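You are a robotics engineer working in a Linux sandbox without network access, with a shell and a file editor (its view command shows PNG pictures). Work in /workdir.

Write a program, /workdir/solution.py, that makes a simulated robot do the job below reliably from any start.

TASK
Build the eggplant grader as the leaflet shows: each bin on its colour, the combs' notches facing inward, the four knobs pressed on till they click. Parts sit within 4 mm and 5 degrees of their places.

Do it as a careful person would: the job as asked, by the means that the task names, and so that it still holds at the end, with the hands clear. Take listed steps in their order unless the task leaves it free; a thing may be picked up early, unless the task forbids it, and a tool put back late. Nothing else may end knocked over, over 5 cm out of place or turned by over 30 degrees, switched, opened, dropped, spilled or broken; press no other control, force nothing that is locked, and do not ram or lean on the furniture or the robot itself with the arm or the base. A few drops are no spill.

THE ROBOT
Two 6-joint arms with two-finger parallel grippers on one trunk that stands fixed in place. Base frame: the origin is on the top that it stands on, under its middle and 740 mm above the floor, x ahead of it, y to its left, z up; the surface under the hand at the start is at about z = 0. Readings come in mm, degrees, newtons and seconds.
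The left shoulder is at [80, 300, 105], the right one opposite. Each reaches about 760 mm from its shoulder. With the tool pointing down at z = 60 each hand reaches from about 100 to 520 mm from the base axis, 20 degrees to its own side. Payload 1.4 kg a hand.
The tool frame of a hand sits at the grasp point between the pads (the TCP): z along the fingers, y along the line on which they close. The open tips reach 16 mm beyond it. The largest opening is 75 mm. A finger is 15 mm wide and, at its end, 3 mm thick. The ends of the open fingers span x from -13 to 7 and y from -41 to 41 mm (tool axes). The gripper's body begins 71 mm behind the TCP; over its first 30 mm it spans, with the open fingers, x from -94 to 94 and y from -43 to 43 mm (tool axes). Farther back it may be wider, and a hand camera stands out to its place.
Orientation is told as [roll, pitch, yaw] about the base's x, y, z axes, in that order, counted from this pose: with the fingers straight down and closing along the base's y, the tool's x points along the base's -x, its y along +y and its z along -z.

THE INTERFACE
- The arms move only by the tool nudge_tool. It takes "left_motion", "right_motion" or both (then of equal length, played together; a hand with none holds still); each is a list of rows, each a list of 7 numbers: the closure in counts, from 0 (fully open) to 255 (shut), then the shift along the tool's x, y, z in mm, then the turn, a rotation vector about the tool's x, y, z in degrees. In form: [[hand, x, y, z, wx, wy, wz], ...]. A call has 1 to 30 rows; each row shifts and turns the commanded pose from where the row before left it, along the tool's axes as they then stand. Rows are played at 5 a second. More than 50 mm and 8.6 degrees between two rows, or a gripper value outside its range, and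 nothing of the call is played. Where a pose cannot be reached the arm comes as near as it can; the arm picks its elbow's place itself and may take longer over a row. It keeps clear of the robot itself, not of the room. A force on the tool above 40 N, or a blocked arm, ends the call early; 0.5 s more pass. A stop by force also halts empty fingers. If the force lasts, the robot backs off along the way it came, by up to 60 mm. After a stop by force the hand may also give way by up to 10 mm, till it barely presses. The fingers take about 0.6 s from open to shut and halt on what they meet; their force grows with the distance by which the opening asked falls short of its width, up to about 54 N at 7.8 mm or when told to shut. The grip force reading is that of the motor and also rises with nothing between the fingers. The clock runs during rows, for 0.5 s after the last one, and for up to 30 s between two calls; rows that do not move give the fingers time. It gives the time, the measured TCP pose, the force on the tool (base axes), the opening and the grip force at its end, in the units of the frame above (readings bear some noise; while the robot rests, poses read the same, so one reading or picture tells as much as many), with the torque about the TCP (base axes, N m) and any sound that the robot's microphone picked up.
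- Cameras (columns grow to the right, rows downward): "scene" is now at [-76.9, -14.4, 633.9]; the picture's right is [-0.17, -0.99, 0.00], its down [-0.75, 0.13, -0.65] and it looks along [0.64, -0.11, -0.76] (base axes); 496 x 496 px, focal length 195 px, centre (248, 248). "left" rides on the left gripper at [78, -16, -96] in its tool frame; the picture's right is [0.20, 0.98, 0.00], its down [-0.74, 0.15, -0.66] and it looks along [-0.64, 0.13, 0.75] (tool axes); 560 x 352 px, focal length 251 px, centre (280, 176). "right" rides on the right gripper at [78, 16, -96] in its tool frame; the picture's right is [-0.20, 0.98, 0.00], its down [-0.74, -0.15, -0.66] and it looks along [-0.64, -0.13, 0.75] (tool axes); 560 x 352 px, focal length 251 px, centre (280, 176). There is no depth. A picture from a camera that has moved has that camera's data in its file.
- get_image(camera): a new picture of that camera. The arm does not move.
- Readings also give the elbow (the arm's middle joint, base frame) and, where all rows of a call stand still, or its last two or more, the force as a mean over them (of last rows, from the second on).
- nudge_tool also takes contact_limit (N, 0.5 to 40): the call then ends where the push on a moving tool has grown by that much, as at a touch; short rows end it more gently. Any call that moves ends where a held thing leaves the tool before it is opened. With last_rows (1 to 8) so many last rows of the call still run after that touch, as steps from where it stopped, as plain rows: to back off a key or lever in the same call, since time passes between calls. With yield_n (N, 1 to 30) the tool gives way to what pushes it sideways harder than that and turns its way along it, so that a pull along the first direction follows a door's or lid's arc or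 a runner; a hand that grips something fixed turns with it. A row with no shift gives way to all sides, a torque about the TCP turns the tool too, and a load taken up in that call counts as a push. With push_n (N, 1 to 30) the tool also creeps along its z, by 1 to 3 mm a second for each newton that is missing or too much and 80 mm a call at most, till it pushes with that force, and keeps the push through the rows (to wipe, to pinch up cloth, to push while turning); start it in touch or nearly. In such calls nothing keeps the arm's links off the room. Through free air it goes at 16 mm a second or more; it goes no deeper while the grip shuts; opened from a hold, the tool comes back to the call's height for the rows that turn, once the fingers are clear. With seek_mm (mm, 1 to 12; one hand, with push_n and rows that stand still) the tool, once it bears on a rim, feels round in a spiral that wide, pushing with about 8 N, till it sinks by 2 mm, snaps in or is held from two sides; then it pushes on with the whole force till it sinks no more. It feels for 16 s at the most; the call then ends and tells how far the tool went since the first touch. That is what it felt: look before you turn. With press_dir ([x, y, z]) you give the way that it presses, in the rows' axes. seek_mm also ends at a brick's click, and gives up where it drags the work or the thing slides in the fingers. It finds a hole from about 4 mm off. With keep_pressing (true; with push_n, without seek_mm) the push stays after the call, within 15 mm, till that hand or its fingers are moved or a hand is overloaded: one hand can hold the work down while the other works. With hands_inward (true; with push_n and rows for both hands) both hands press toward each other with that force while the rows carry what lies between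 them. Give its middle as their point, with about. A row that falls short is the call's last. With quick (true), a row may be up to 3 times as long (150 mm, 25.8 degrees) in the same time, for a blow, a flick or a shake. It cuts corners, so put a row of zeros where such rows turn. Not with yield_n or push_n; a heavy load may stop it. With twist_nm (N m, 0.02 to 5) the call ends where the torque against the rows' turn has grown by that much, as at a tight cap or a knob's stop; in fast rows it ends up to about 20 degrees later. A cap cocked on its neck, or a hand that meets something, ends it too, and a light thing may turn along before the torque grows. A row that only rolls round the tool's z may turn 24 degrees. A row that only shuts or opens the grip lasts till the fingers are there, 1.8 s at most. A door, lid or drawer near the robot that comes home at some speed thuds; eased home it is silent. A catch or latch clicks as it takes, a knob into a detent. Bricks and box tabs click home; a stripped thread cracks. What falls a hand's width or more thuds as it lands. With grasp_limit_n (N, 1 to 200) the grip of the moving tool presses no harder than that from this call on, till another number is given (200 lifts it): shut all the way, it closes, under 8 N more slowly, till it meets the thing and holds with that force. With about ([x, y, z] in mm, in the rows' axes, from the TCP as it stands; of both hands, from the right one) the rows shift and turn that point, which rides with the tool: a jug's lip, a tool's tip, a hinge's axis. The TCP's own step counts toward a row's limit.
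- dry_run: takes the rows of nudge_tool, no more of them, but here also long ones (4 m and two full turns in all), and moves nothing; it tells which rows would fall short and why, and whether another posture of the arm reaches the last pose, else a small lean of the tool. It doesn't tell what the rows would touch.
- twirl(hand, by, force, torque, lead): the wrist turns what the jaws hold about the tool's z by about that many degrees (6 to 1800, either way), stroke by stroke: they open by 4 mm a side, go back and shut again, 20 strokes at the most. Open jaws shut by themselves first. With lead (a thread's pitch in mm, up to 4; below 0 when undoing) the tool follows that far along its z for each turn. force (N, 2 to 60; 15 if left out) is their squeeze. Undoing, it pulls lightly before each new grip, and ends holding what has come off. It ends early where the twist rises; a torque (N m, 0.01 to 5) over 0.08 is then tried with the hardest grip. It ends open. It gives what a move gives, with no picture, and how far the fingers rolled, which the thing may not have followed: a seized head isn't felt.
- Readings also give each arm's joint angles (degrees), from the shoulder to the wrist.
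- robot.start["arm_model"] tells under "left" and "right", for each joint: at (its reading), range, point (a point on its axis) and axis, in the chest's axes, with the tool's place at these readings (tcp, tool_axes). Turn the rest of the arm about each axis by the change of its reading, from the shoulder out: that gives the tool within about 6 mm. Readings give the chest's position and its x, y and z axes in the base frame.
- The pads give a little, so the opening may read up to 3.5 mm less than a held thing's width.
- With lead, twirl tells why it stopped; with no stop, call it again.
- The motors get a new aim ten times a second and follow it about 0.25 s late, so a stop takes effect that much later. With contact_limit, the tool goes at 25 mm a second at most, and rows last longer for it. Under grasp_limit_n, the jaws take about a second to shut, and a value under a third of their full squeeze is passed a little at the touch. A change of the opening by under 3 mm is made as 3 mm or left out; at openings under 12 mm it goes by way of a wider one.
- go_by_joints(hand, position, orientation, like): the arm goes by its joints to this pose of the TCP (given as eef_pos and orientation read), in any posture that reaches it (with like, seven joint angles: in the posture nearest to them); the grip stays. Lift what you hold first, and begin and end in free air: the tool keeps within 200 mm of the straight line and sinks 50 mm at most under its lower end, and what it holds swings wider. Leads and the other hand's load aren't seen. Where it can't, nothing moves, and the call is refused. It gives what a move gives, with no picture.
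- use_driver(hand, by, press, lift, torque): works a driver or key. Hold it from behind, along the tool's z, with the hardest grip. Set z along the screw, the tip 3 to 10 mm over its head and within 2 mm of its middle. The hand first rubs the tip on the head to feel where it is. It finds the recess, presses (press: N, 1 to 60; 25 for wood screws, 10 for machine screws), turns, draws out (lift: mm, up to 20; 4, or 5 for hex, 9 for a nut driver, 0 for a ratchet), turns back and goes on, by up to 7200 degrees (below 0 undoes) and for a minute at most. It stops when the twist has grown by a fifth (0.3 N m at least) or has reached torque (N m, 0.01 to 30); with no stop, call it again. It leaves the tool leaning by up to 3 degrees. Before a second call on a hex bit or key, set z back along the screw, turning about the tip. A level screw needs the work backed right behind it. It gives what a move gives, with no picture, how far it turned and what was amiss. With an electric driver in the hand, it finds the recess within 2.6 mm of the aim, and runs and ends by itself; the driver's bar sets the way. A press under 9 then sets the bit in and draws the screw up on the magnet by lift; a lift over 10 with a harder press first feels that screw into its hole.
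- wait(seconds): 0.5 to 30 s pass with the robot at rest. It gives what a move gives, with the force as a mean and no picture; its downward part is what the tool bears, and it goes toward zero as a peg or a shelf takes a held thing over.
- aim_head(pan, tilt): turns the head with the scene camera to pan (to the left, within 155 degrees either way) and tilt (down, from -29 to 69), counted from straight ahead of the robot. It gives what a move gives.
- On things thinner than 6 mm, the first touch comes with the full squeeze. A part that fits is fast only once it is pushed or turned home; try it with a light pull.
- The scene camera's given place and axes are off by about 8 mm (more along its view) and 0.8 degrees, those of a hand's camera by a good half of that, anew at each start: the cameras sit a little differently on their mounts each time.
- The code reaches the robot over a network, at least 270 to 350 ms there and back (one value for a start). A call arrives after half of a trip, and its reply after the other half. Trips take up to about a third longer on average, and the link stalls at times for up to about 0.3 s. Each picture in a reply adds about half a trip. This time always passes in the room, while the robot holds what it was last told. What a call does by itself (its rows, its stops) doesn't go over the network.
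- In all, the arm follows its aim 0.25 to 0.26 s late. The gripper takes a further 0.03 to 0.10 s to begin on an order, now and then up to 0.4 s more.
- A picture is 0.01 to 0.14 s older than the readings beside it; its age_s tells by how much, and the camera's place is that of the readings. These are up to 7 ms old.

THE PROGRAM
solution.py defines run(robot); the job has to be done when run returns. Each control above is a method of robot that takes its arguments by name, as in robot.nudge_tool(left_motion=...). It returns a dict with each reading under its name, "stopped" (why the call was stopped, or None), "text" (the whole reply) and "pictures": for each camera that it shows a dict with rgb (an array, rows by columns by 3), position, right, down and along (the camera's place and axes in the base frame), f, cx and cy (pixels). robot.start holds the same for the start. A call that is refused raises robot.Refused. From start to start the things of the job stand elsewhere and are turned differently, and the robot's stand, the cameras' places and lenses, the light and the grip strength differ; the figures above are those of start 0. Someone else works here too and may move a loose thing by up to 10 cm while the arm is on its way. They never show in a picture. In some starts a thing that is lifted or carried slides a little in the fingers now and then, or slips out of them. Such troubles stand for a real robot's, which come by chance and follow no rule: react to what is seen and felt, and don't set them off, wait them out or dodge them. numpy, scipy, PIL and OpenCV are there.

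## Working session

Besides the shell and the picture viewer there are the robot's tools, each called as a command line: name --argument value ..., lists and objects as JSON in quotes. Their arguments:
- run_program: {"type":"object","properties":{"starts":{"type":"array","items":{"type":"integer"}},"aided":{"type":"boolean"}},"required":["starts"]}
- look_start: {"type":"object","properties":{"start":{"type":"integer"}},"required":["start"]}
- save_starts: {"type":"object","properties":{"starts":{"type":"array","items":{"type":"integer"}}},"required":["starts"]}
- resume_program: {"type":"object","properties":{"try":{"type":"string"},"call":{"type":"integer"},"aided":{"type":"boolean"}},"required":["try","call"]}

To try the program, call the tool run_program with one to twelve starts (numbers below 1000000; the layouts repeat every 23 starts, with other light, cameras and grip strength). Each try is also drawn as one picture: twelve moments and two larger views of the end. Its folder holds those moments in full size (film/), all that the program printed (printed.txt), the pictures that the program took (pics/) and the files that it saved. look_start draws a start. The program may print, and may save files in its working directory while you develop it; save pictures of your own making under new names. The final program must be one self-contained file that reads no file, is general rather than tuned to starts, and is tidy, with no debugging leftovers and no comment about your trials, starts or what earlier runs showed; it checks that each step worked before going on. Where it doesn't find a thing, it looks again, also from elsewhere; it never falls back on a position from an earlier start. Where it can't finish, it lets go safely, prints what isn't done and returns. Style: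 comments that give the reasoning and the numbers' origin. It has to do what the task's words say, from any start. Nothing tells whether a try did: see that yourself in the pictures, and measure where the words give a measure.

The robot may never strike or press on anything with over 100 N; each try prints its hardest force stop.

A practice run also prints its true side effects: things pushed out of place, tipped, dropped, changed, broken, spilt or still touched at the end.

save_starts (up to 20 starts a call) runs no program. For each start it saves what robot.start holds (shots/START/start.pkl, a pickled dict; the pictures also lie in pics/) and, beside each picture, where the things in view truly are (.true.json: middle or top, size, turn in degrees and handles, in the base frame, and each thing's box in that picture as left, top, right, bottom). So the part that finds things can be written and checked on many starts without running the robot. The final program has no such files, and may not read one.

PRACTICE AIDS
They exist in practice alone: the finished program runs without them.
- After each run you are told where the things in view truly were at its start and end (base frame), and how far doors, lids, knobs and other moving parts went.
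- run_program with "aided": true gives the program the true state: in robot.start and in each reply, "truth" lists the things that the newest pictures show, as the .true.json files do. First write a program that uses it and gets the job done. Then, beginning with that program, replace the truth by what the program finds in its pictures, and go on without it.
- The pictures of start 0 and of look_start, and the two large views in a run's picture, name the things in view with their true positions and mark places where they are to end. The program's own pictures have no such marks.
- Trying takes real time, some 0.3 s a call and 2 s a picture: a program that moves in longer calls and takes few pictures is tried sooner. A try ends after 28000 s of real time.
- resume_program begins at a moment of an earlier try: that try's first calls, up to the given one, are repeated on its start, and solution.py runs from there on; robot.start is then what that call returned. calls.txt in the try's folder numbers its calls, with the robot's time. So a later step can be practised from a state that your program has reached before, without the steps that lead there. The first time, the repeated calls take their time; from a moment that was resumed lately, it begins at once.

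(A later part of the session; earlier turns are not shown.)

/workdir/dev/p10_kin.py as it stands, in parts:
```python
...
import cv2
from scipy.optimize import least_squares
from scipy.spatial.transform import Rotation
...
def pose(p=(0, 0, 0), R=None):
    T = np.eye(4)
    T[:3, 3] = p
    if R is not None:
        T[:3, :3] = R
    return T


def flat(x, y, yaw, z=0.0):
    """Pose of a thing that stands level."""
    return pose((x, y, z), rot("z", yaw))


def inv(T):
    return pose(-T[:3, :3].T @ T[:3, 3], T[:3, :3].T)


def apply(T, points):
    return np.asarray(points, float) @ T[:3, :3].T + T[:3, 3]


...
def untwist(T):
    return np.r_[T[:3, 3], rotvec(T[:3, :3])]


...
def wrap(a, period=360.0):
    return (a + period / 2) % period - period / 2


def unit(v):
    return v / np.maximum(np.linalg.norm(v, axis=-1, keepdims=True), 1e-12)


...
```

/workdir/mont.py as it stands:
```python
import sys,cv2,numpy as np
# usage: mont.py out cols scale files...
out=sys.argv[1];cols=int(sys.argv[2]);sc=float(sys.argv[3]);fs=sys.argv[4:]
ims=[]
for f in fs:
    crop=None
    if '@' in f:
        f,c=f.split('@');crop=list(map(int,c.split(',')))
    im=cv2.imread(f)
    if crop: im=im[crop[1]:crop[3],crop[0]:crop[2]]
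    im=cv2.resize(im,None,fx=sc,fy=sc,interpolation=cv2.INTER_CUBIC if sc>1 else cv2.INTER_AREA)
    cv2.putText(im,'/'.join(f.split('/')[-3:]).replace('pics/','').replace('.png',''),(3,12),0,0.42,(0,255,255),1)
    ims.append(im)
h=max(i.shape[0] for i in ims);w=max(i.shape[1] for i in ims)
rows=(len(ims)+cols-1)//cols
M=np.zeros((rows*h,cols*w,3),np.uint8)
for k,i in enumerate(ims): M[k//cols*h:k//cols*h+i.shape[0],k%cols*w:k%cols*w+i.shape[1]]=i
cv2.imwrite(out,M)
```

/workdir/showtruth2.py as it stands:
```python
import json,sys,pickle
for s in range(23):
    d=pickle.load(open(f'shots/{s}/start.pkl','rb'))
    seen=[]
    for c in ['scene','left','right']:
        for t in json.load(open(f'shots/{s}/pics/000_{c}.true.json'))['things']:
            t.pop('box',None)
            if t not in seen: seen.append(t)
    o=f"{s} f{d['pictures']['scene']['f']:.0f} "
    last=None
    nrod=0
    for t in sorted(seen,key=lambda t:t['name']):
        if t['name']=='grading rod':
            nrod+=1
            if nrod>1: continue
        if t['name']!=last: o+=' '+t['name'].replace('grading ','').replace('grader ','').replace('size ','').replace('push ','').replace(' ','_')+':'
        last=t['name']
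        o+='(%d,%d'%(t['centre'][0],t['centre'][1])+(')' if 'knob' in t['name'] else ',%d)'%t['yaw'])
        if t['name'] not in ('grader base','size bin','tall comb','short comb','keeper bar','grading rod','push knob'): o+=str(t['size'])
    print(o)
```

View /workdir/v/a.png

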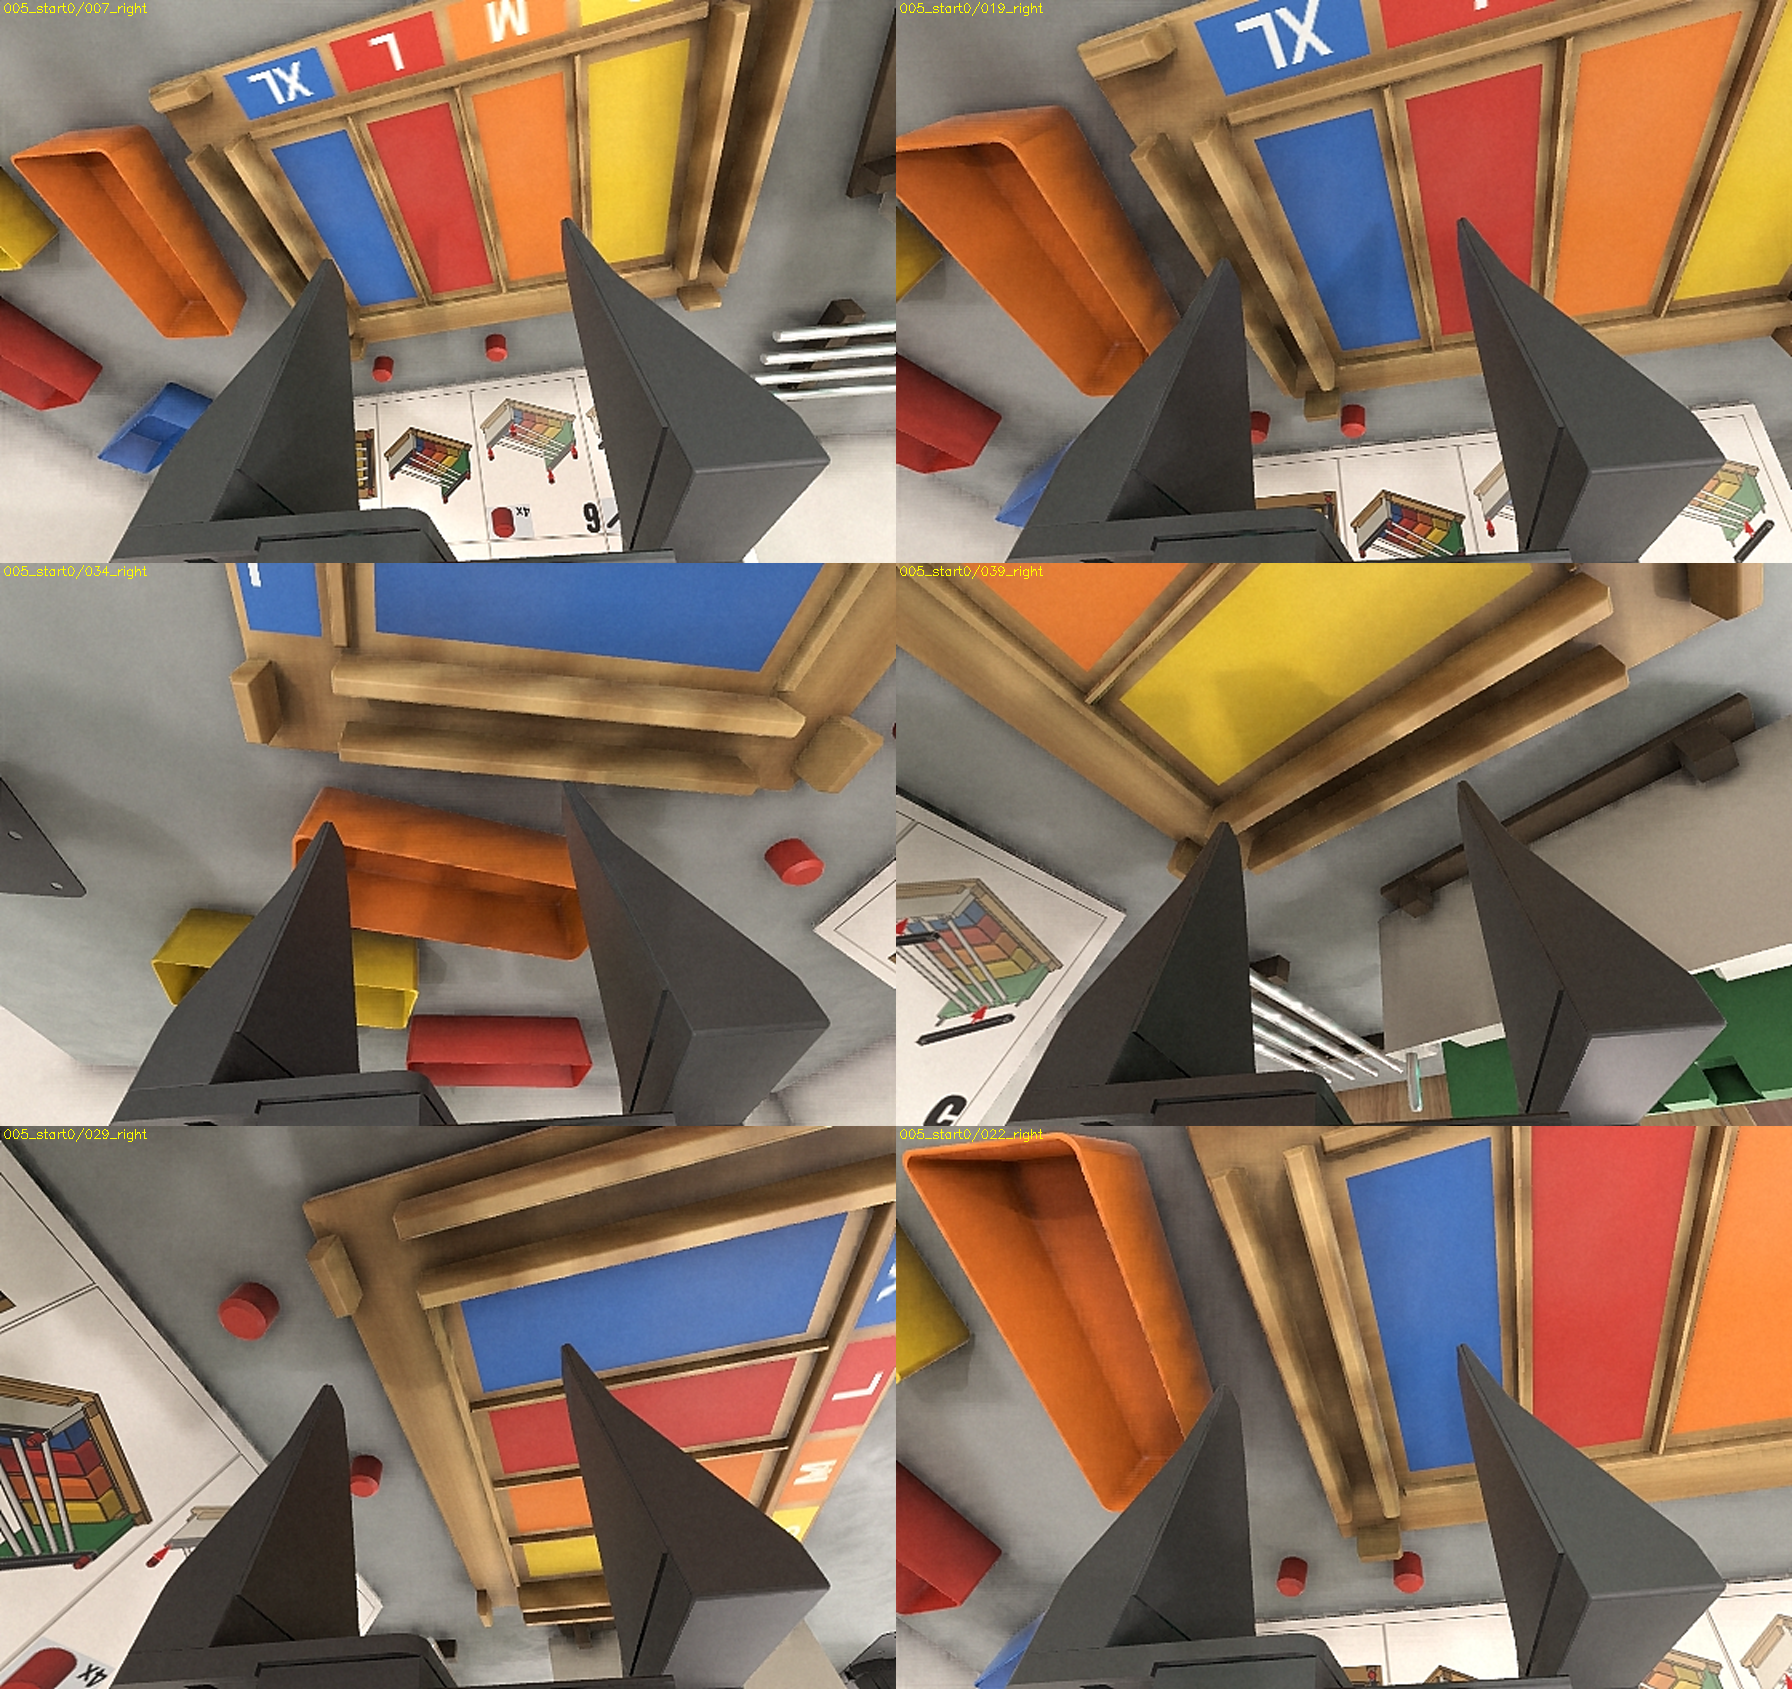

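View /workdir/v/b.png

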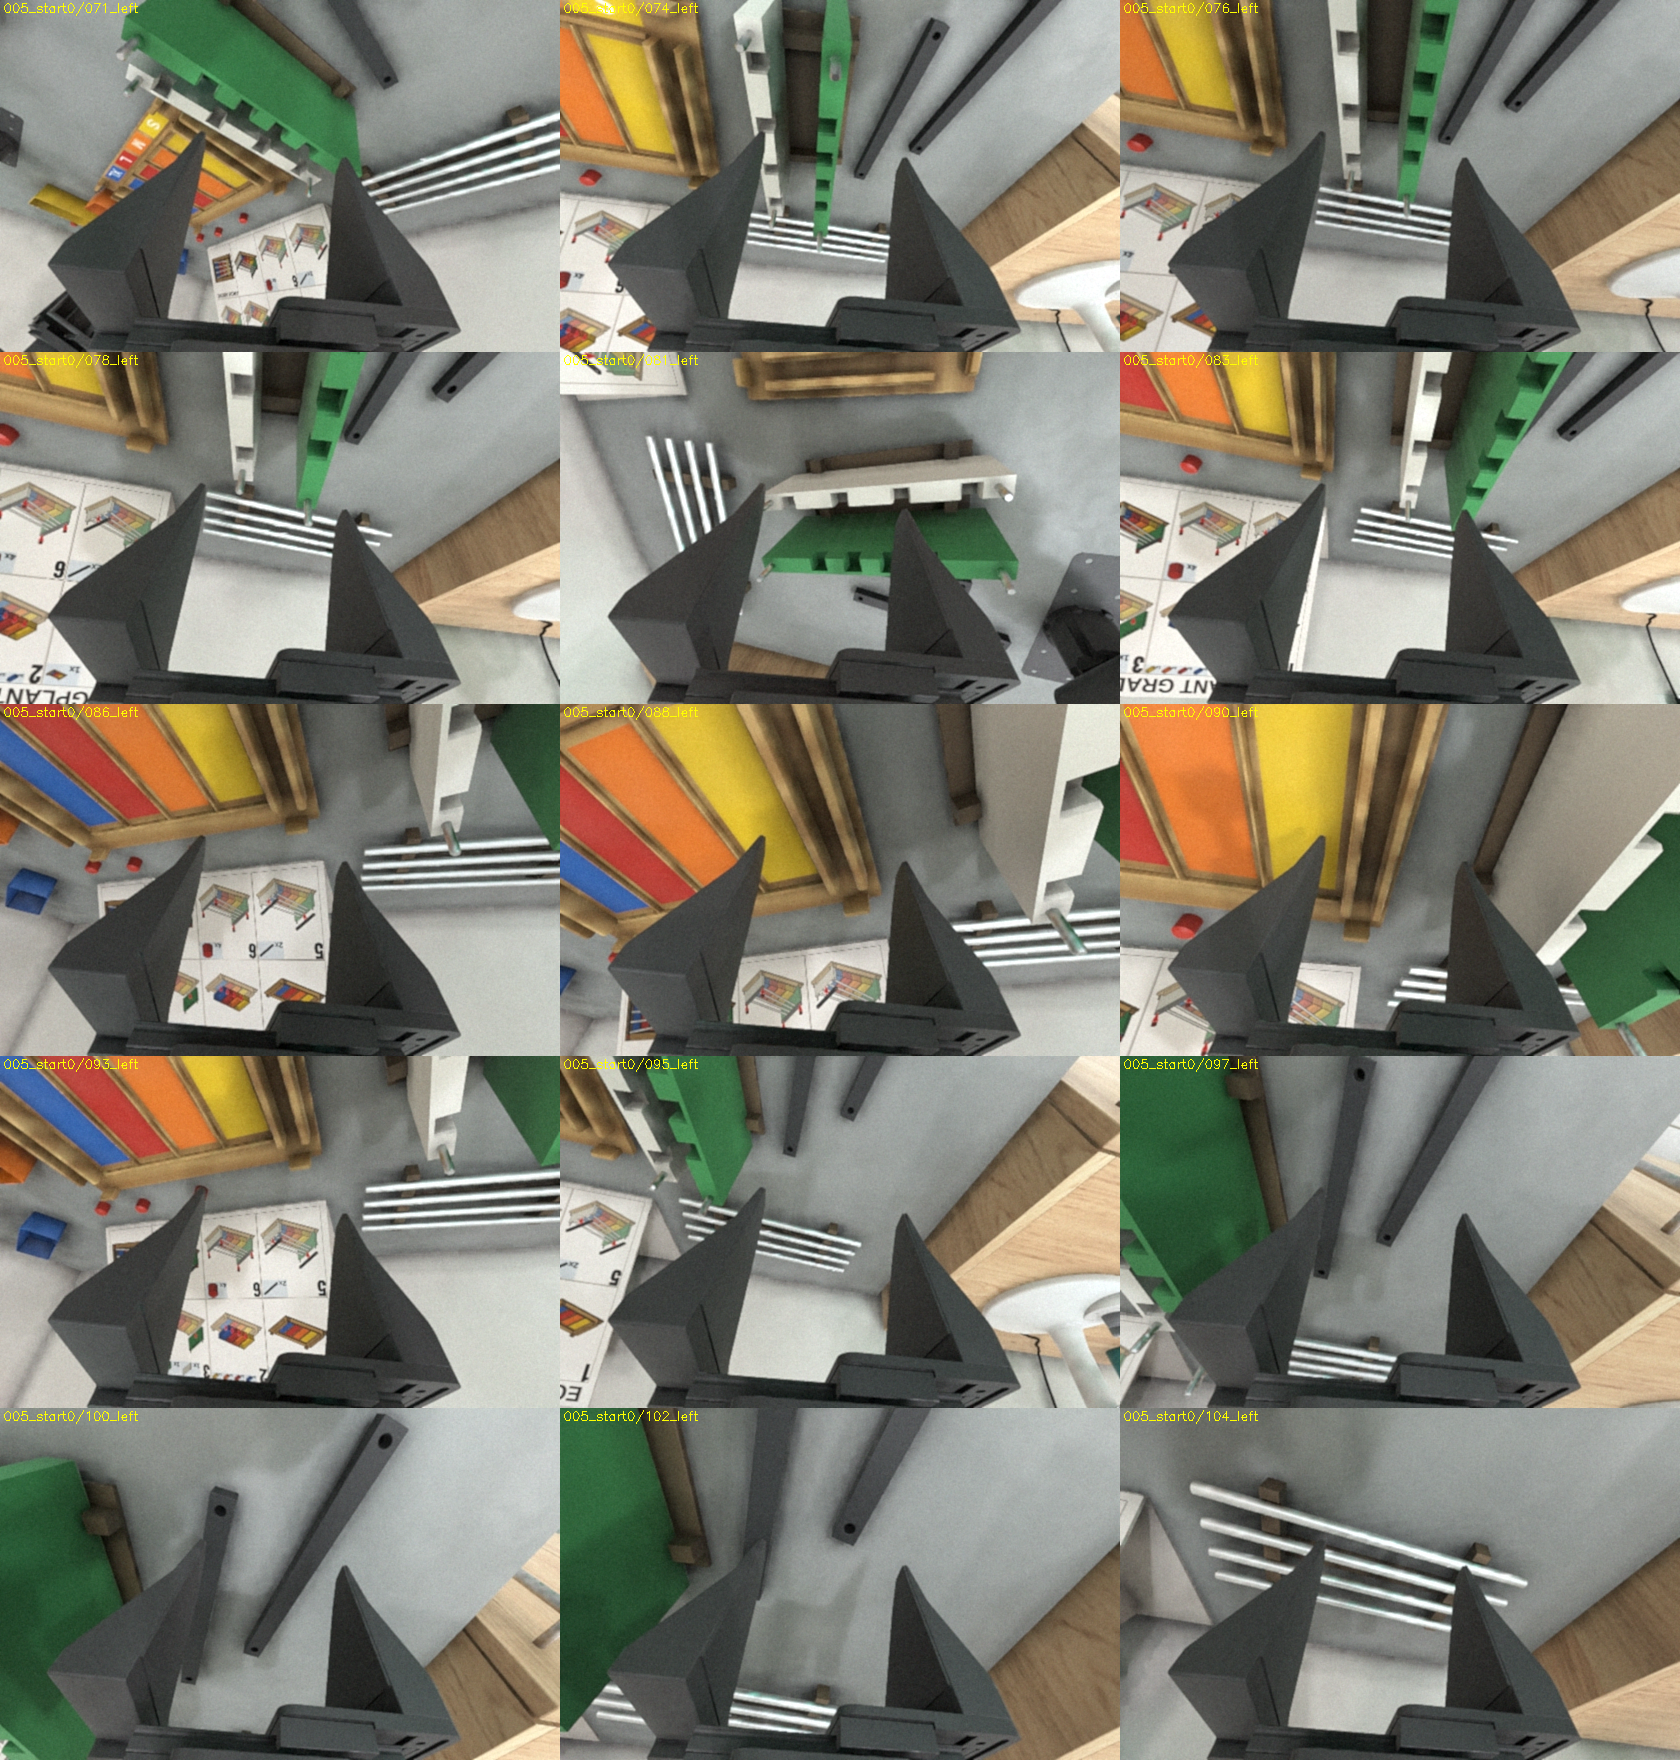

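```bash
cd /workdir
cat > dev/p20_shapes.py <<'E'


# ---------------------------------------------------------------------------
# Shapes: convex solids to hide and to collide with, and edges to find in pictures
# ---------------------------------------------------------------------------

MAX_PLANES = 12


def hull_planes(corners):
    """Outward planes (n, d with n.x + d <= 0 inside) of a convex solid, padded to MAX_PLANES."""
    planes = []
    for p in ConvexHull(corners).equations:
        if not any(np.allclose(p, other, atol=1e-5) for other in planes):
            planes.append(p)
    return np.array(planes + [planes[0]] * (MAX_PLANES - len(planes)))


def box_corners(x, y, z):
    return np.array([(a, b, c) for a in x for b in y for c in z], float)


def ring(centre, radius, axis=2, count=10):
    a = np.arange(count) * 2 * np.pi / count
    points = np.tile(np.asarray(centre, float), (count, 1))
    points[:, (axis + 1) % 3] += radius * np.cos(a)
    points[:, (axis + 2) % 3] += radius * np.sin(a)
    return points


class Shape:
    """A rigid part in its own axes."""

    def __init__(self):
        self.corners, self.planes, self.paints = [], [], []
        self.edges = []      # (from, to, paint, weight, way into the paint or None)
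        self.rounds = []     # cylinders, whose outline depends on the view: (from, to, radius, paint)

    def solid(self, corners, paint):
        corners = np.asarray(corners, float)
        self.corners.append(corners)
        self.planes.append(hull_planes(corners))
        self.paints.append(paint)

    def box(self, x, y, z, paint):
        self.solid(box_corners(x, y, z), paint)

    def line(self, points, paint, weight=1.0, closed=False):
        points = np.asarray(points, float)
        for i in range(len(points) - (not closed)):
            self.edges.append((points[i], points[(i + 1) % len(points)], paint, weight))

    def rectangle(self, x, y, z, paint, weight=1.0):
        self.line([(x[0], y[0], z), (x[1], y[0], z), (x[1], y[1], z), (x[0], y[1], z)],
                  paint, weight, closed=True)

    def box_edges(self, x, y, z, paint, weight=1.0):
        for level in z:
            self.rectangle(x, y, level, paint, weight)
        for a in x:
            for b in y:
                self.line([(a, b, z[0]), (a, b, z[1])], paint, weight)
E
cat > dev/t_rect.py <<'E'
import pickle
exec(open('dev/p10_kin.py').read())
np.set_printoptions(precision=2,suppress=True,linewidth=170)
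LOG,PICS=pickle.load(open('runs/005_start0/data.pkl','rb'))
def camT(p):
    R=np.array([p['right'],p['down'],p['along']]).T
    return pose(p['position'],Rotation.from_matrix(R).as_matrix())
for i in [0,1,5,10,28,30]:
    P=PICS[i];print(P['cam'],P['pic'].keys(),untwist(inv(P['T'])@camT(P['pic'])))
# rectify to z=12
outs=[]
B=flat(340,-113,-90)
for i in [1,2,4,6]:
    P=PICS[i];C=inv(camT(P['pic']))@B
    X,Y=np.meshgrid(np.arange(-200,200,.5),-np.arange(-140,140,.5))
    c=apply(C,np.stack([X,Y,0*X+12],-1))
    u=c[...,0]/c[...,2]*251+279.5;v=c[...,1]/c[...,2]*251+175.5
    im=cv2.remap(P['pic']['rgb'][...,::-1].copy(),u.astype('f4'),v.astype('f4'),cv2.INTER_CUBIC)
    cv2.rectangle(im,(400-326,280-228),(400+326,280+228),(0,255,0),1)
    outs.append(im)
cv2.imwrite('v/a.png',np.vstack([np.hstack(outs[:2]),np.hstack(outs[2:])]))
E
python3 dev/t_rect.py
```

```text
right dict_keys(['position', 'right', 'down', 'along', 'f', 'cx', 'cy', 'age_s', 'rgb']) [ 77.97  16.77 -96.54 -29.72 -36.22  96.77]
right dict_keys(['position', 'right', 'down', 'along', 'f', 'cx', 'cy', 'age_s', 'rgb']) [ 77.48  15.93 -97.   -29.58 -36.14  96.86]
right dict_keys(['position', 'right', 'down', 'along', 'f', 'cx', 'cy', 'age_s', 'rgb']) [ 76.9   16.96 -97.47 -29.56 -36.1   96.98]
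right dict_keys(['position', 'right', 'down', 'along', 'f', 'cx', 'cy', 'age_s', 'rgb']) [ 78.4   15.36 -96.95 -29.51 -36.45  96.78]
left dict_keys(['position', 'right', 'down', 'along', 'f', 'cx', 'cy', 'age_s', 'rgb']) [ 79.06 -15.63 -96.74 -34.46 -27.96  74.74]
left dict_keys(['position', 'right', 'down', 'along', 'f', 'cx', 'cy', 'age_s', 'rgb']) [ 78.17 -16.04 -95.94 -34.53 -27.84  74.68]
```

View /workdir/v/a.png

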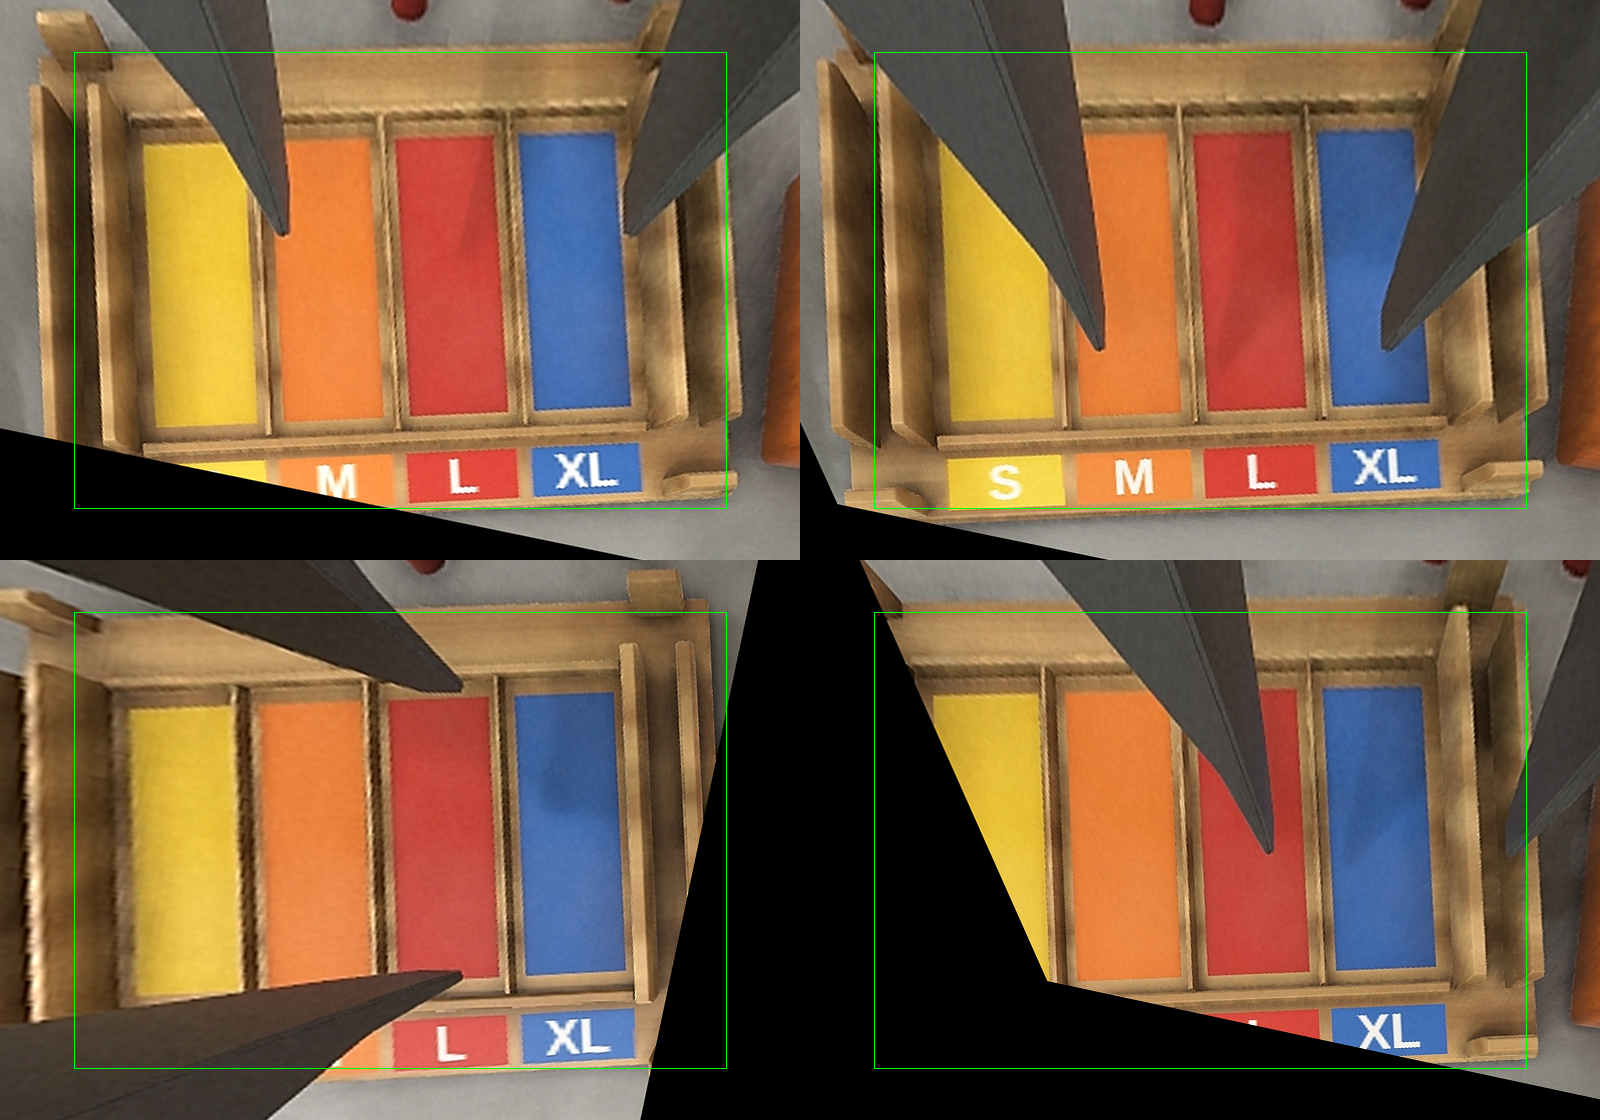

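```bash
cd /workdir; sed -i 's/^from scipy.optimize import least_squares$/from scipy.optimize import least_squares\nfrom scipy.spatial import ConvexHull/' dev/p10_kin.py
cat > dev/p20_shapes.py <<'E'


# ---------------------------------------------------------------------------
# Shapes: convex solids that hide and collide, and edges to find in pictures
# ---------------------------------------------------------------------------

MAX_PLANES = 12
PAINTS = ("table", "wood", "yellow", "orange", "red", "blue", "green", "white", "black",
          "steel", "brown", "robot")
PAINT = {name: i for i, name in enumerate(PAINTS)}


def hull_planes(corners):
    """Outward planes (n, d; n.x + d <= 0 inside) of a convex solid."""
    planes = ConvexHull(corners).equations
    same = np.abs(planes[:, None] - planes[None]).max(-1) < 1e-5
    return planes[~np.tril(same, -1).any(1)]


def box_corners(x, y, z):
    return np.array([(a, b, c) for a in x for b in y for c in z], float)


def ring(centre, radius, count=10):
    """Points of a level circle."""
    a = np.arange(count) * 2 * np.pi / count
    return np.asarray(centre, float) + radius * np.c_[np.cos(a), np.sin(a), 0 * a]


class Shape:
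    """A rigid part in its own axes."""

    def __init__(self):
        self.corners = []
        self.planes = np.zeros((0, MAX_PLANES, 4))
        self.paints = []
        self.edges = []          # (from, to)
        self.rounds = []         # cylinders, whose outline depends on the view: (from, to, radius)

    def solid(self, corners, paint):
        planes = hull_planes(corners)
        planes = planes[np.arange(MAX_PLANES) % len(planes)]
        self.corners.append(np.asarray(corners, float))
        self.planes = np.concatenate([self.planes, planes[None]])
        self.paints.append(PAINT[paint])

    def line(self, points, closed=False):
        points = np.asarray(points, float)
        for i in range(len(points) - (not closed)):
            self.edges.append((points[i], points[(i + 1) % len(points)]))

    def rectangle(self, x, y, z):
        self.line([(x[0], y[0], z), (x[1], y[0], z), (x[1], y[1], z), (x[0], y[1], z)], closed=True)

    def uprights(self, x, y, z):
        for a in x:
            for b in y:
                self.line([(a, b, z[0]), (a, b, z[1])])

    def box(self, x, y, z, paint):
        self.solid(box_corners(x, y, z), paint)

    def post(self, x, y, z, radius, paint):
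        """Upright cylinder."""
        self.solid(np.r_[ring((x, y, z[0]), radius), ring((x, y, z[1]), radius)], paint)
        self.rounds.append((np.array([x, y, z[0]], float), np.array([x, y, z[1]], float), radius))

    def outline(self, eye):
        """All edges as seen from eye (in the shape's axes), as an array (n, 2, 3)."""
        edges = list(self.edges)
        for a, b, radius in self.rounds:
            axis = unit(b - a)
            to_eye = eye - a - axis * np.dot(eye - a, axis)
            c = min(radius / max(np.linalg.norm(to_eye), 1e-6), 1.0)
            to_eye = unit(to_eye)
            for side in (-1, 1):
                off = radius * (c * to_eye + side * np.sqrt(1 - c * c) * np.cross(axis, to_eye))
                edges.append((a + off, b + off))
        return np.array(edges).reshape(-1, 2, 3)


def cast(bodies, rays):
    """First hit of rays from the origin on bodies [(shape, pose)].

    Gives the ray parameter, the paint, the face's normal and the body's number (-1: none).
    """
    depth = np.full(len(rays), np.inf)
    paint = np.zeros(len(rays), int)
    normal = np.zeros((len(rays), 3))
    owner = np.full(len(rays), -1)
    directions = unit(rays)
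    for number, (shape, T) in enumerate(bodies):
        for corners, planes, colour in zip(shape.corners, shape.planes, shape.paints):
            corners = apply(T, corners)
            towards = unit(corners.mean(0))
            cone = (unit(corners) @ towards).min()
            near = np.nonzero(directions @ towards >= (cone if cone > 0 else -1))[0]
            if not len(near):
                continue
            n = planes[:, :3] @ T[:3, :3].T
            slope = rays[near] @ n.T
            t = (n @ T[:3, 3] - planes[:, 3]) / np.where(np.abs(slope) < 1e-9, 1e-9, slope)
            entries = np.where(slope < 0, t, -np.inf)
            enter = entries.max(1)
            hit = (enter < np.where(slope >= 0, t, np.inf).min(1)) & (enter > 0) & (enter < depth[near])
            rows = near[hit]
            depth[rows], paint[rows], owner[rows] = enter[hit], colour, number
            normal[rows] = n[entries[hit].argmax(1)]
    return depth, paint, normal, owner
E
cat > dev/t_col.py <<'E'
import pickle,json
exec(open('dev/p10_kin.py').read())
np.set_printoptions(precision=2,suppress=True,linewidth=170)
# colours at known places in the scene pictures
for s in range(0,23,2):
    d=pickle.load(open(f'shots/{s}/start.pkl','rb'))
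    o=f'{s:2d}'
    for c in ['scene','left','right']:
        im=d['pictures'][c]['rgb'].astype(float)
        px=im.reshape(-1,3);m=px.mean(1)
        sat=(px.max(1)-px.min(1))/(px.max(1)+1)
        g=px[(sat<0.25)&(m>60)&(m<230)]
        o+=f' {c} '+str(np.median(g,0).astype(int))+' %.2f %.2f'%(np.median(g[:,0]/g[:,1]),np.median(g[:,2]/g[:,1]))
    print(o)
P='runs/005_start0/pics/'
def px(f,pts):
    im=cv2.imread(P+f+'.png')[...,::-1].astype(float)
    for n,(u,v) in pts.items():
        c=im[v-1:v+2,u-1:u+2].mean((0,1));print(f,n,c.round(),np.log(c[0]/c[1]).round(2),np.log(c[2]/c[1]).round(2))
px('007_right',dict(table=(100,20),table2=(520,150),blue=(210,130),red=(270,120),orange=(325,110),yellow=(400,90),wood=(300,197),wood2=(495,25),binin=(70,135),binout=(100,120),finger=(380,220),knob=(310,218),bluebin=(95,268),redbin=(30,225),brown=(545,70)))
px('088_left',dict(table=(350,120),white=(440,120),whitetop=(515,120),green=(550,130),brown=(395,50),wood=(160,205),yellow=(170,100),orange=(80,80),red=(50,130)))
px('100_left',dict(table=(450,60),keeper=(310,120),green=(40,150),finger=(380,230)))
E
python3 dev/t_col.py
```

```text
 0 scene [184 173 163] 1.05 0.95 left [164 167 162] 0.97 0.97 right [132 127 119] 1.04 0.94
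 2 scene [134 129 122] 1.02 0.95 left [146 139 128] 1.04 0.93 right [125 125 119] 1.01 0.95
 4 scene [176 169 146] 1.02 0.87 left [149 146 129] 1.01 0.88 right [157 152 130] 1.03 0.87
 6 scene [153 151 144] 1.00 0.96 left [142 142 133] 0.99 0.95 right [155 153 145] 1.01 0.95
 8 scene [158 152 135] 1.04 0.90 left [132 128 113] 1.03 0.88 right [121 120 108] 1.02 0.90
10 scene [140 142 136] 0.96 0.96 left [141 142 139] 0.99 0.98 right [135 134 126] 1.01 0.94
12 scene [179 168 155] 1.05 0.93 left [141 140 136] 0.99 0.97 right [140 145 141] 0.97 0.98
14 scene [159 156 159] 1.00 1.02 left [111 114 116] 0.97 1.02 right [106 105 103] 1.03 0.98
16 scene [175 174 163] 0.99 0.94 left [164 169 161] 0.96 0.96 right [123 125 117] 0.99 0.94
18 scene [177 169 155] 1.03 0.92 left [152 155 143] 0.98 0.93 right [125 132 126] 0.95 0.96
20 scene [150 138 124] 1.07 0.90 left [153 147 132] 1.03 0.91 right [115 117 105] 0.99 0.90
22 scene [136 138 130] 0.98 0.95 left [154 145 130] 1.06 0.91 right [123 117 107] 1.06 0.91
007_right table [154. 152. 143.] 0.02 -0.06
007_right table2 [129. 125. 116.] 0.03 -0.08
007_right blue [ 78. 117. 181.] -0.4 0.44
007_right red [208.  77.  65.] 1.0 -0.17
007_right orange [245. 139.  69.] 0.57 -0.7
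007_right yellow [237. 196.  64.] 0.19 -1.12
007_right wood [179. 136.  82.] 0.27 -0.5
007_right wood2 [202. 161. 105.] 0.23 -0.42
007_right binin [170.  75.  25.] 0.81 -1.11
007_right binout [156.  80.  33.] 0.67 -0.9
007_right finger [77. 71. 65.] 0.09 -0.08
007_right knob [212.  97.  87.] 0.79 -0.1
007_right bluebin [ 44.  72. 125.] -0.48 0.56
007_right redbin [149.  52.  42.] 1.05 -0.21
007_right brown [56. 45. 33.] 0.22 -0.31
088_left table [ 99. 101.  95.] -0.02 -0.06
088_left white [137. 132. 117.] 0.03 -0.12
088_left whitetop [229. 228. 214.] 0.0 -0.07
088_left green [42. 71. 46.] -0.53 -0.43
088_left brown [73. 63. 52.] 0.15 -0.2
088_left wood [67. 69. 66.] -0.02 -0.04
088_left yellow [230. 196.  61.] 0.16 -1.16
088_left orange [228. 128.  63.] 0.58 -0.7
088_left red [186.  69.  60.] 0.99 -0.14
100_left table [194. 200. 198.] -0.03 -0.01
100_left keeper [52. 55. 54.] -0.05 -0.01
100_left green [38. 83. 50.] -0.79 -0.51
100_left finger [77. 82. 81.] -0.06 -0.01
```

```bash
cd /workdir; cat > dev/p30_vision.py <<'E'


# ---------------------------------------------------------------------------
# Pictures: colours, edges, and fitting shapes to them
# ---------------------------------------------------------------------------

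# A colour is told by log(R/G) and log(B/G) against the grey of the room.  Light and shade change
# how far out it lies there, but hardly its direction.
# paint: (direction in degrees, its spread, least and greatest distance from grey)
HUES = {"wood": (-60, 11, 0.22, 0.75), "yellow": (-82, 8, 0.65, 9), "orange": (-51, 9, 0.68, 9),
        "red": (-8, 15, 0.45, 9), "blue": (130, 22, 0.3, 9), "green": (-146, 20, 0.3, 9),
        "brown": (-50, 25, 0.1, 0.6)}
GREY_REACH = 0.2             # greys lie within this distance of the room's grey


def ramp(x, low, high):
    return np.clip((x - low) / (high - low), 0.0, 1.0)


class Picture:
    """A picture with its camera."""

    def __init__(self, data):
        self.rgb = np.asarray(data["rgb"], np.float32)
        self.height, self.width = self.rgb.shape[:2]
        self.f = data["f"]
        self.centre = np.array([data["cx"], data["cy"]]) - 0.5      # pixel middles are at halves
        axes = np.array([data["right"], data["down"], data["along"]]).T
        self.camera = pose(data["position"], Rotation.from_matrix(axes).as_matrix())
        pixels = self.rgb[::3, ::3].reshape(-1, 3)
        level = pixels.max(1)
        greys = pixels[(np.ptp(pixels, axis=1) < 0.22 * level) & (level > 70) & (level < 235)]
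        grey = np.median(greys if len(greys) > 200 else pixels, axis=0)
        self.balance = grey[1] / grey
        self.grey = grey[1]

    def project(self, points):
        """Pixels of points given in the camera's axes."""
        return self.centre + self.f * points[..., :2] / np.maximum(points[..., 2:], 1e-3)

    def rays(self, pixels):
        pixels = np.asarray(pixels, float)
        return np.concatenate([(pixels - self.centre) / self.f, np.ones_like(pixels[..., :1])], -1)

    def inside(self, pixels, border=2):
        return ((pixels >= border) & (pixels <= [self.width - 1 - border, self.height - 1 - border])).all(-1)

    def colours(self, pixels):
        flat_pixels = pixels.reshape(len(pixels), -1, 2).astype(np.float32)
        values = cv2.remap(self.rgb, flat_pixels[..., 0], flat_pixels[..., 1], cv2.INTER_CUBIC,
                           borderMode=cv2.BORDER_REPLICATE)
        return np.maximum(values, 0).reshape(pixels.shape[:-1] + (3,))

    def like(self, paint, colours=None):
        """How well colours (default: all pixels) fit a paint, from 0 to 1."""
        c = (self.rgb if colours is None else colours) * self.balance + 4.0
        a, b = np.log(c[..., 0] / c[..., 1]), np.log(c[..., 2] / c[..., 1])
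        strength = np.hypot(a, b)
        if paint in HUES:
            hue, spread, least, most = HUES[paint]
            off = wrap(np.degrees(np.arctan2(b, a)) - hue) / spread
            return (np.exp(-0.5 * off ** 4) * ramp(strength, 0.7 * least, 1.1 * least)
                    * ramp(strength, 1.3 * most, 0.95 * most))
        fit = ramp(strength, 1.7 * GREY_REACH, 0.8 * GREY_REACH)
        light = c[..., 1] / self.grey
        if paint in ("black", "robot"):
            return fit * ramp(light, 0.95, 0.65)
        return fit * ramp(light, 0.25, 0.45)


class Matches:
    """Points on the edges of bodies, each with the picture's edges that it may be."""

    SPACING = 5.0                # pixels between points along an edge
    CHOICES = 3

    def __init__(self, picture, bodies, wanted, reach):
        """bodies: [(shape, pose in the camera)]; wanted: numbers of those whose edges count."""
        self.picture = picture
        self._sample(bodies, wanted)
        self._drop_hidden(bodies)
        self._search(reach)

    def _keep(self, rows):
        for name in ("body", "edge", "share", "local", "points", "pixels", "across"):
            setattr(self, name, getattr(self, name)[rows])

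    def _sample(self, bodies, wanted):
        pic, columns = self.picture, []
        for number in wanted:
            shape, T = bodies[number]
            edges = shape.outline(inv(T)[:3, 3])
            ends = apply(T, edges)
            # Steps that look equally long from where each edge is nearest
            nearest = np.maximum(ends[..., 2].min(1), 0.5 * ends[..., 2].mean(1)).clip(40)
            length = np.linalg.norm(ends[:, 1] - ends[:, 0], axis=1) * pic.f / nearest
            on_screen = np.linalg.norm(np.diff(pic.project(ends), axis=1)[:, 0], axis=1)
            counts = np.maximum(np.minimum(length, on_screen) / self.SPACING, 1).astype(int)
            edge = np.repeat(np.arange(len(edges)), counts)
            share = (np.arange(len(edge)) - np.repeat(np.cumsum(counts) - counts, counts) + 0.5) / counts[edge]
            step = edges[edge, 1] - edges[edge, 0]
            local = edges[edge, 0] + share[:, None] * step
            columns.append((np.full(len(edge), number), edge, share, local, apply(T, local),
                            apply(T, local + 0.1 * unit(step))))
        self.body, self.edge, self.share, self.local, self.points, ahead = map(np.concatenate, zip(*columns))
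        self.pixels = pic.project(self.points)
        along = unit(pic.project(ahead) - self.pixels)
        self.across = np.c_[-along[:, 1], along[:, 0]]
        self._keep((self.points[:, 2] > 20) & pic.inside(self.pixels, 4))

    def _drop_hidden(self, bodies):
        """Keep points in plain view where the paint, the face or the depth changes across the edge."""
        n = len(self.pixels)
        offsets = np.array([0.0, -1.2, 1.2, -4.0, 4.0])
        rays = self.picture.rays(self.pixels + offsets[:, None, None] * self.across)
        depth, paint, normal, owner = (v.reshape((5, n) + v.shape[1:]) for v in cast(bodies, rays.reshape(-1, 3)))
        z = self.points[:, 2]
        in_view = depth[0] > z - 1.5 - 0.004 * z
        # Something else in front and close by may lie a little off where it is believed to be.
        in_view &= ~((owner[1:] != self.body) & (depth[1:] < z - 15)).any(0)
        with np.errstate(invalid="ignore"):
            changes = ((paint[1] != paint[2]) | ((normal[1] * normal[2]).sum(1) < 0.85)
                       | (np.abs(depth[1] - depth[2]) > 25))
        rows = in_view & changes & ((owner[1] == self.body) | (owner[2] == self.body))
        self.sides = paint[1:3, rows]
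        self._keep(rows)

    def _search(self, reach):
        """Find the steps in colour across each point, and rate them by the colours on both sides."""
        pic, n = self.picture, len(self.pixels)
        self.found = np.zeros((n, self.CHOICES))
        self.quality = np.zeros((n, self.CHOICES))
        if n == 0:
            return
        s = np.arange(-reach - 4, reach + 4.01, 0.5)
        along = np.c_[self.across[:, 1], -self.across[:, 0]]
        grid = (self.pixels[:, None, None] + s[None, :, None, None] * self.across[:, None, None]
                + np.array([-1.6, -0.8, 0, 0.8, 1.6])[None, None, :, None] * along[:, None, None])
        profile = pic.colours(grid).mean(2)
        slope = np.linalg.norm(gaussian_filter1d(profile, 1.5, axis=1, order=1), axis=2) * 2
        smooth = gaussian_filter1d(profile, 1.2, axis=1)
        side = [np.roll(smooth, 4, 1), np.roll(smooth, -4, 1)]        # 2 px before and beyond
        fits = np.ones((2, 2) + slope.shape)                          # [paint's side, colour's side]
        for k in range(2):
            for number in np.unique(self.sides[k]):
                rows = self.sides[k] == number
                for j in range(2):
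                    fits[k, j, rows] = pic.like(PAINTS[number], side[j][rows])
        # What is believed to be table may be any other thing in the room.
        floor = np.where(self.sides == PAINT["table"], 0.3, 0.05)[..., None]
        rating = np.maximum(fits[0, 0], floor[0]) * np.maximum(fits[1, 1], floor[1])
        vivid = np.isin(self.sides, [PAINT[p] for p in HUES if p != "brown"])
        differ = self.sides[0] != self.sides[1]
        for k in range(2):
            rows = differ & vivid[k]
            rating[rows] *= 1 - 0.9 * fits[k, 1 - k, rows]
        dark = np.isin(self.sides, [PAINT["black"], PAINT["robot"]])
        rising = np.sign(side[1].sum(2) - side[0].sum(2))
        rating[rising * (dark[0].astype(int) - dark[1])[:, None] < 0] *= 0.1
        contrast = slope / (smooth.mean(2) + 40)
        rating *= ramp(contrast, 0.012, 0.1)
        left, right = np.roll(slope, 1, 1), np.roll(slope, -1, 1)
        peak = (slope > left) & (slope >= right) & (np.abs(s) <= reach) & pic.inside(grid[:, :, 2])
        place = s + 0.25 * (right - left) / np.maximum(2 * slope - left - right, 1e-6)
        rating = np.where(peak, rating, 0)
        best = np.argsort(-rating, axis=1)[:, :self.CHOICES]
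        self.quality = np.take_along_axis(rating, best, 1)
        self.found = np.take_along_axis(np.where(peak, place, 0), best, 1)

    def offsets(self, poses):
        """How far across its edge each point has moved with the bodies at these poses (pixels)."""
        T = np.asarray(poses)[self.body]
        points = np.einsum("nij,nj->ni", T[:, :3, :3], self.local) + T[:, :3, 3]
        return ((self.picture.project(points) - self.pixels) * self.across).sum(1)

    def assign(self, offsets, blur):
        """The likeliest offset of each point, and how sure it is that it has found its edge."""
        odds = self.quality * np.exp(-0.5 * ((self.found - offsets[:, None]) / blur) ** 2)
        total = odds.sum(1)
        return (odds * self.found).sum(1) / np.maximum(total, 1e-12), total / (total + 0.08)


def draw(picture, bodies, wanted, scale=2, reach=4):
    """Development only."""
    m = Matches(picture, bodies, wanted, reach)
    im = cv2.resize(picture.rgb[..., ::-1].astype(np.uint8), None, fx=scale, fy=scale, interpolation=cv2.INTER_CUBIC)
    aim, sure = m.assign(np.zeros(len(m.pixels)), 1.0)
    for p, a, w in zip(m.pixels, m.across, sure):
        t = np.array([a[1], -a[0]]) * 1.3
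        ends = [tuple(np.round(((p + k * t + 0.5) * scale - 0.5) * 16).astype(int)) for k in (-1, 1)]
        cv2.line(im, *ends, (0, 255, 0) if w > 0.5 else (255, 0, 255), 1, cv2.LINE_AA, 4)
    return im
E
sed -i 's/^from scipy.optimize import least_squares$/from scipy.ndimage import gaussian_filter1d\nfrom scipy.optimize import least_squares/' dev/p10_kin.py
python3 - <<'E'
import pickle,cv2,numpy as np
for s in range(23):
    d=pickle.load(open(f'/workdir/shots/{s}/start.pkl','rb'))
    o=f'{s}:'
    for c in ['left','right']:
        g=d['pictures'][c]['rgb'].astype('f4').mean(2)
        a=np.hypot(cv2.Sobel(g,-1,1,0),cv2.Sobel(g,-1,0,1));g2=cv2.GaussianBlur(g,(0,0),2);b=np.hypot(cv2.Sobel(g2,-1,1,0),cv2.Sobel(g2,-1,0,1))
        o+=' %.2f n%.1f'%(np.percentile(a,99.5)/np.percentile(b,99.5),np.median(a)/4)
    print(o,end=' | ')
E
```

```text
0: 1.82 n4.2 3.39 n3.6 | 1: 2.40 n3.3 2.62 n2.2 | 2: 2.43 n3.7 2.33 n2.0 | 3: 1.94 n2.7 2.30 n3.3 | 4: 2.28 n3.8 2.41 n2.5 | 5: 2.05 n3.4 2.29 n4.1 | 6: 2.45 n2.6 2.25 n4.0 | 7: 2.14 n3.0 2.23 n3.7 | 8: 1.92 n2.3 1.82 n4.2 | 9: 2.58 n2.4 2.45 n2.3 | 10: 2.07 n4.0 2.85 n2.5 | 11: 2.05 n2.0 2.95 n3.0 | 12: 1.95 n2.0 2.34 n2.9 | 13: 2.09 n2.5 2.42 n3.7 | 14: 1.73 n2.1 2.47 n2.5 | 15: 2.30 n2.2 2.64 n3.5 | 16: 2.04 n3.4 3.12 n3.1 | 17: 1.82 n2.5 1.98 n2.4 | 18: 2.03 n2.2 2.43 n2.9 | 19: 2.29 n4.3 2.66 n4.3 | 20: 2.11 n3.6 3.06 n2.9 | 21: 1.93 n3.8 2.66 n3.0 | 22: 2.63 n2.8 2.20 n1.8 | 
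```

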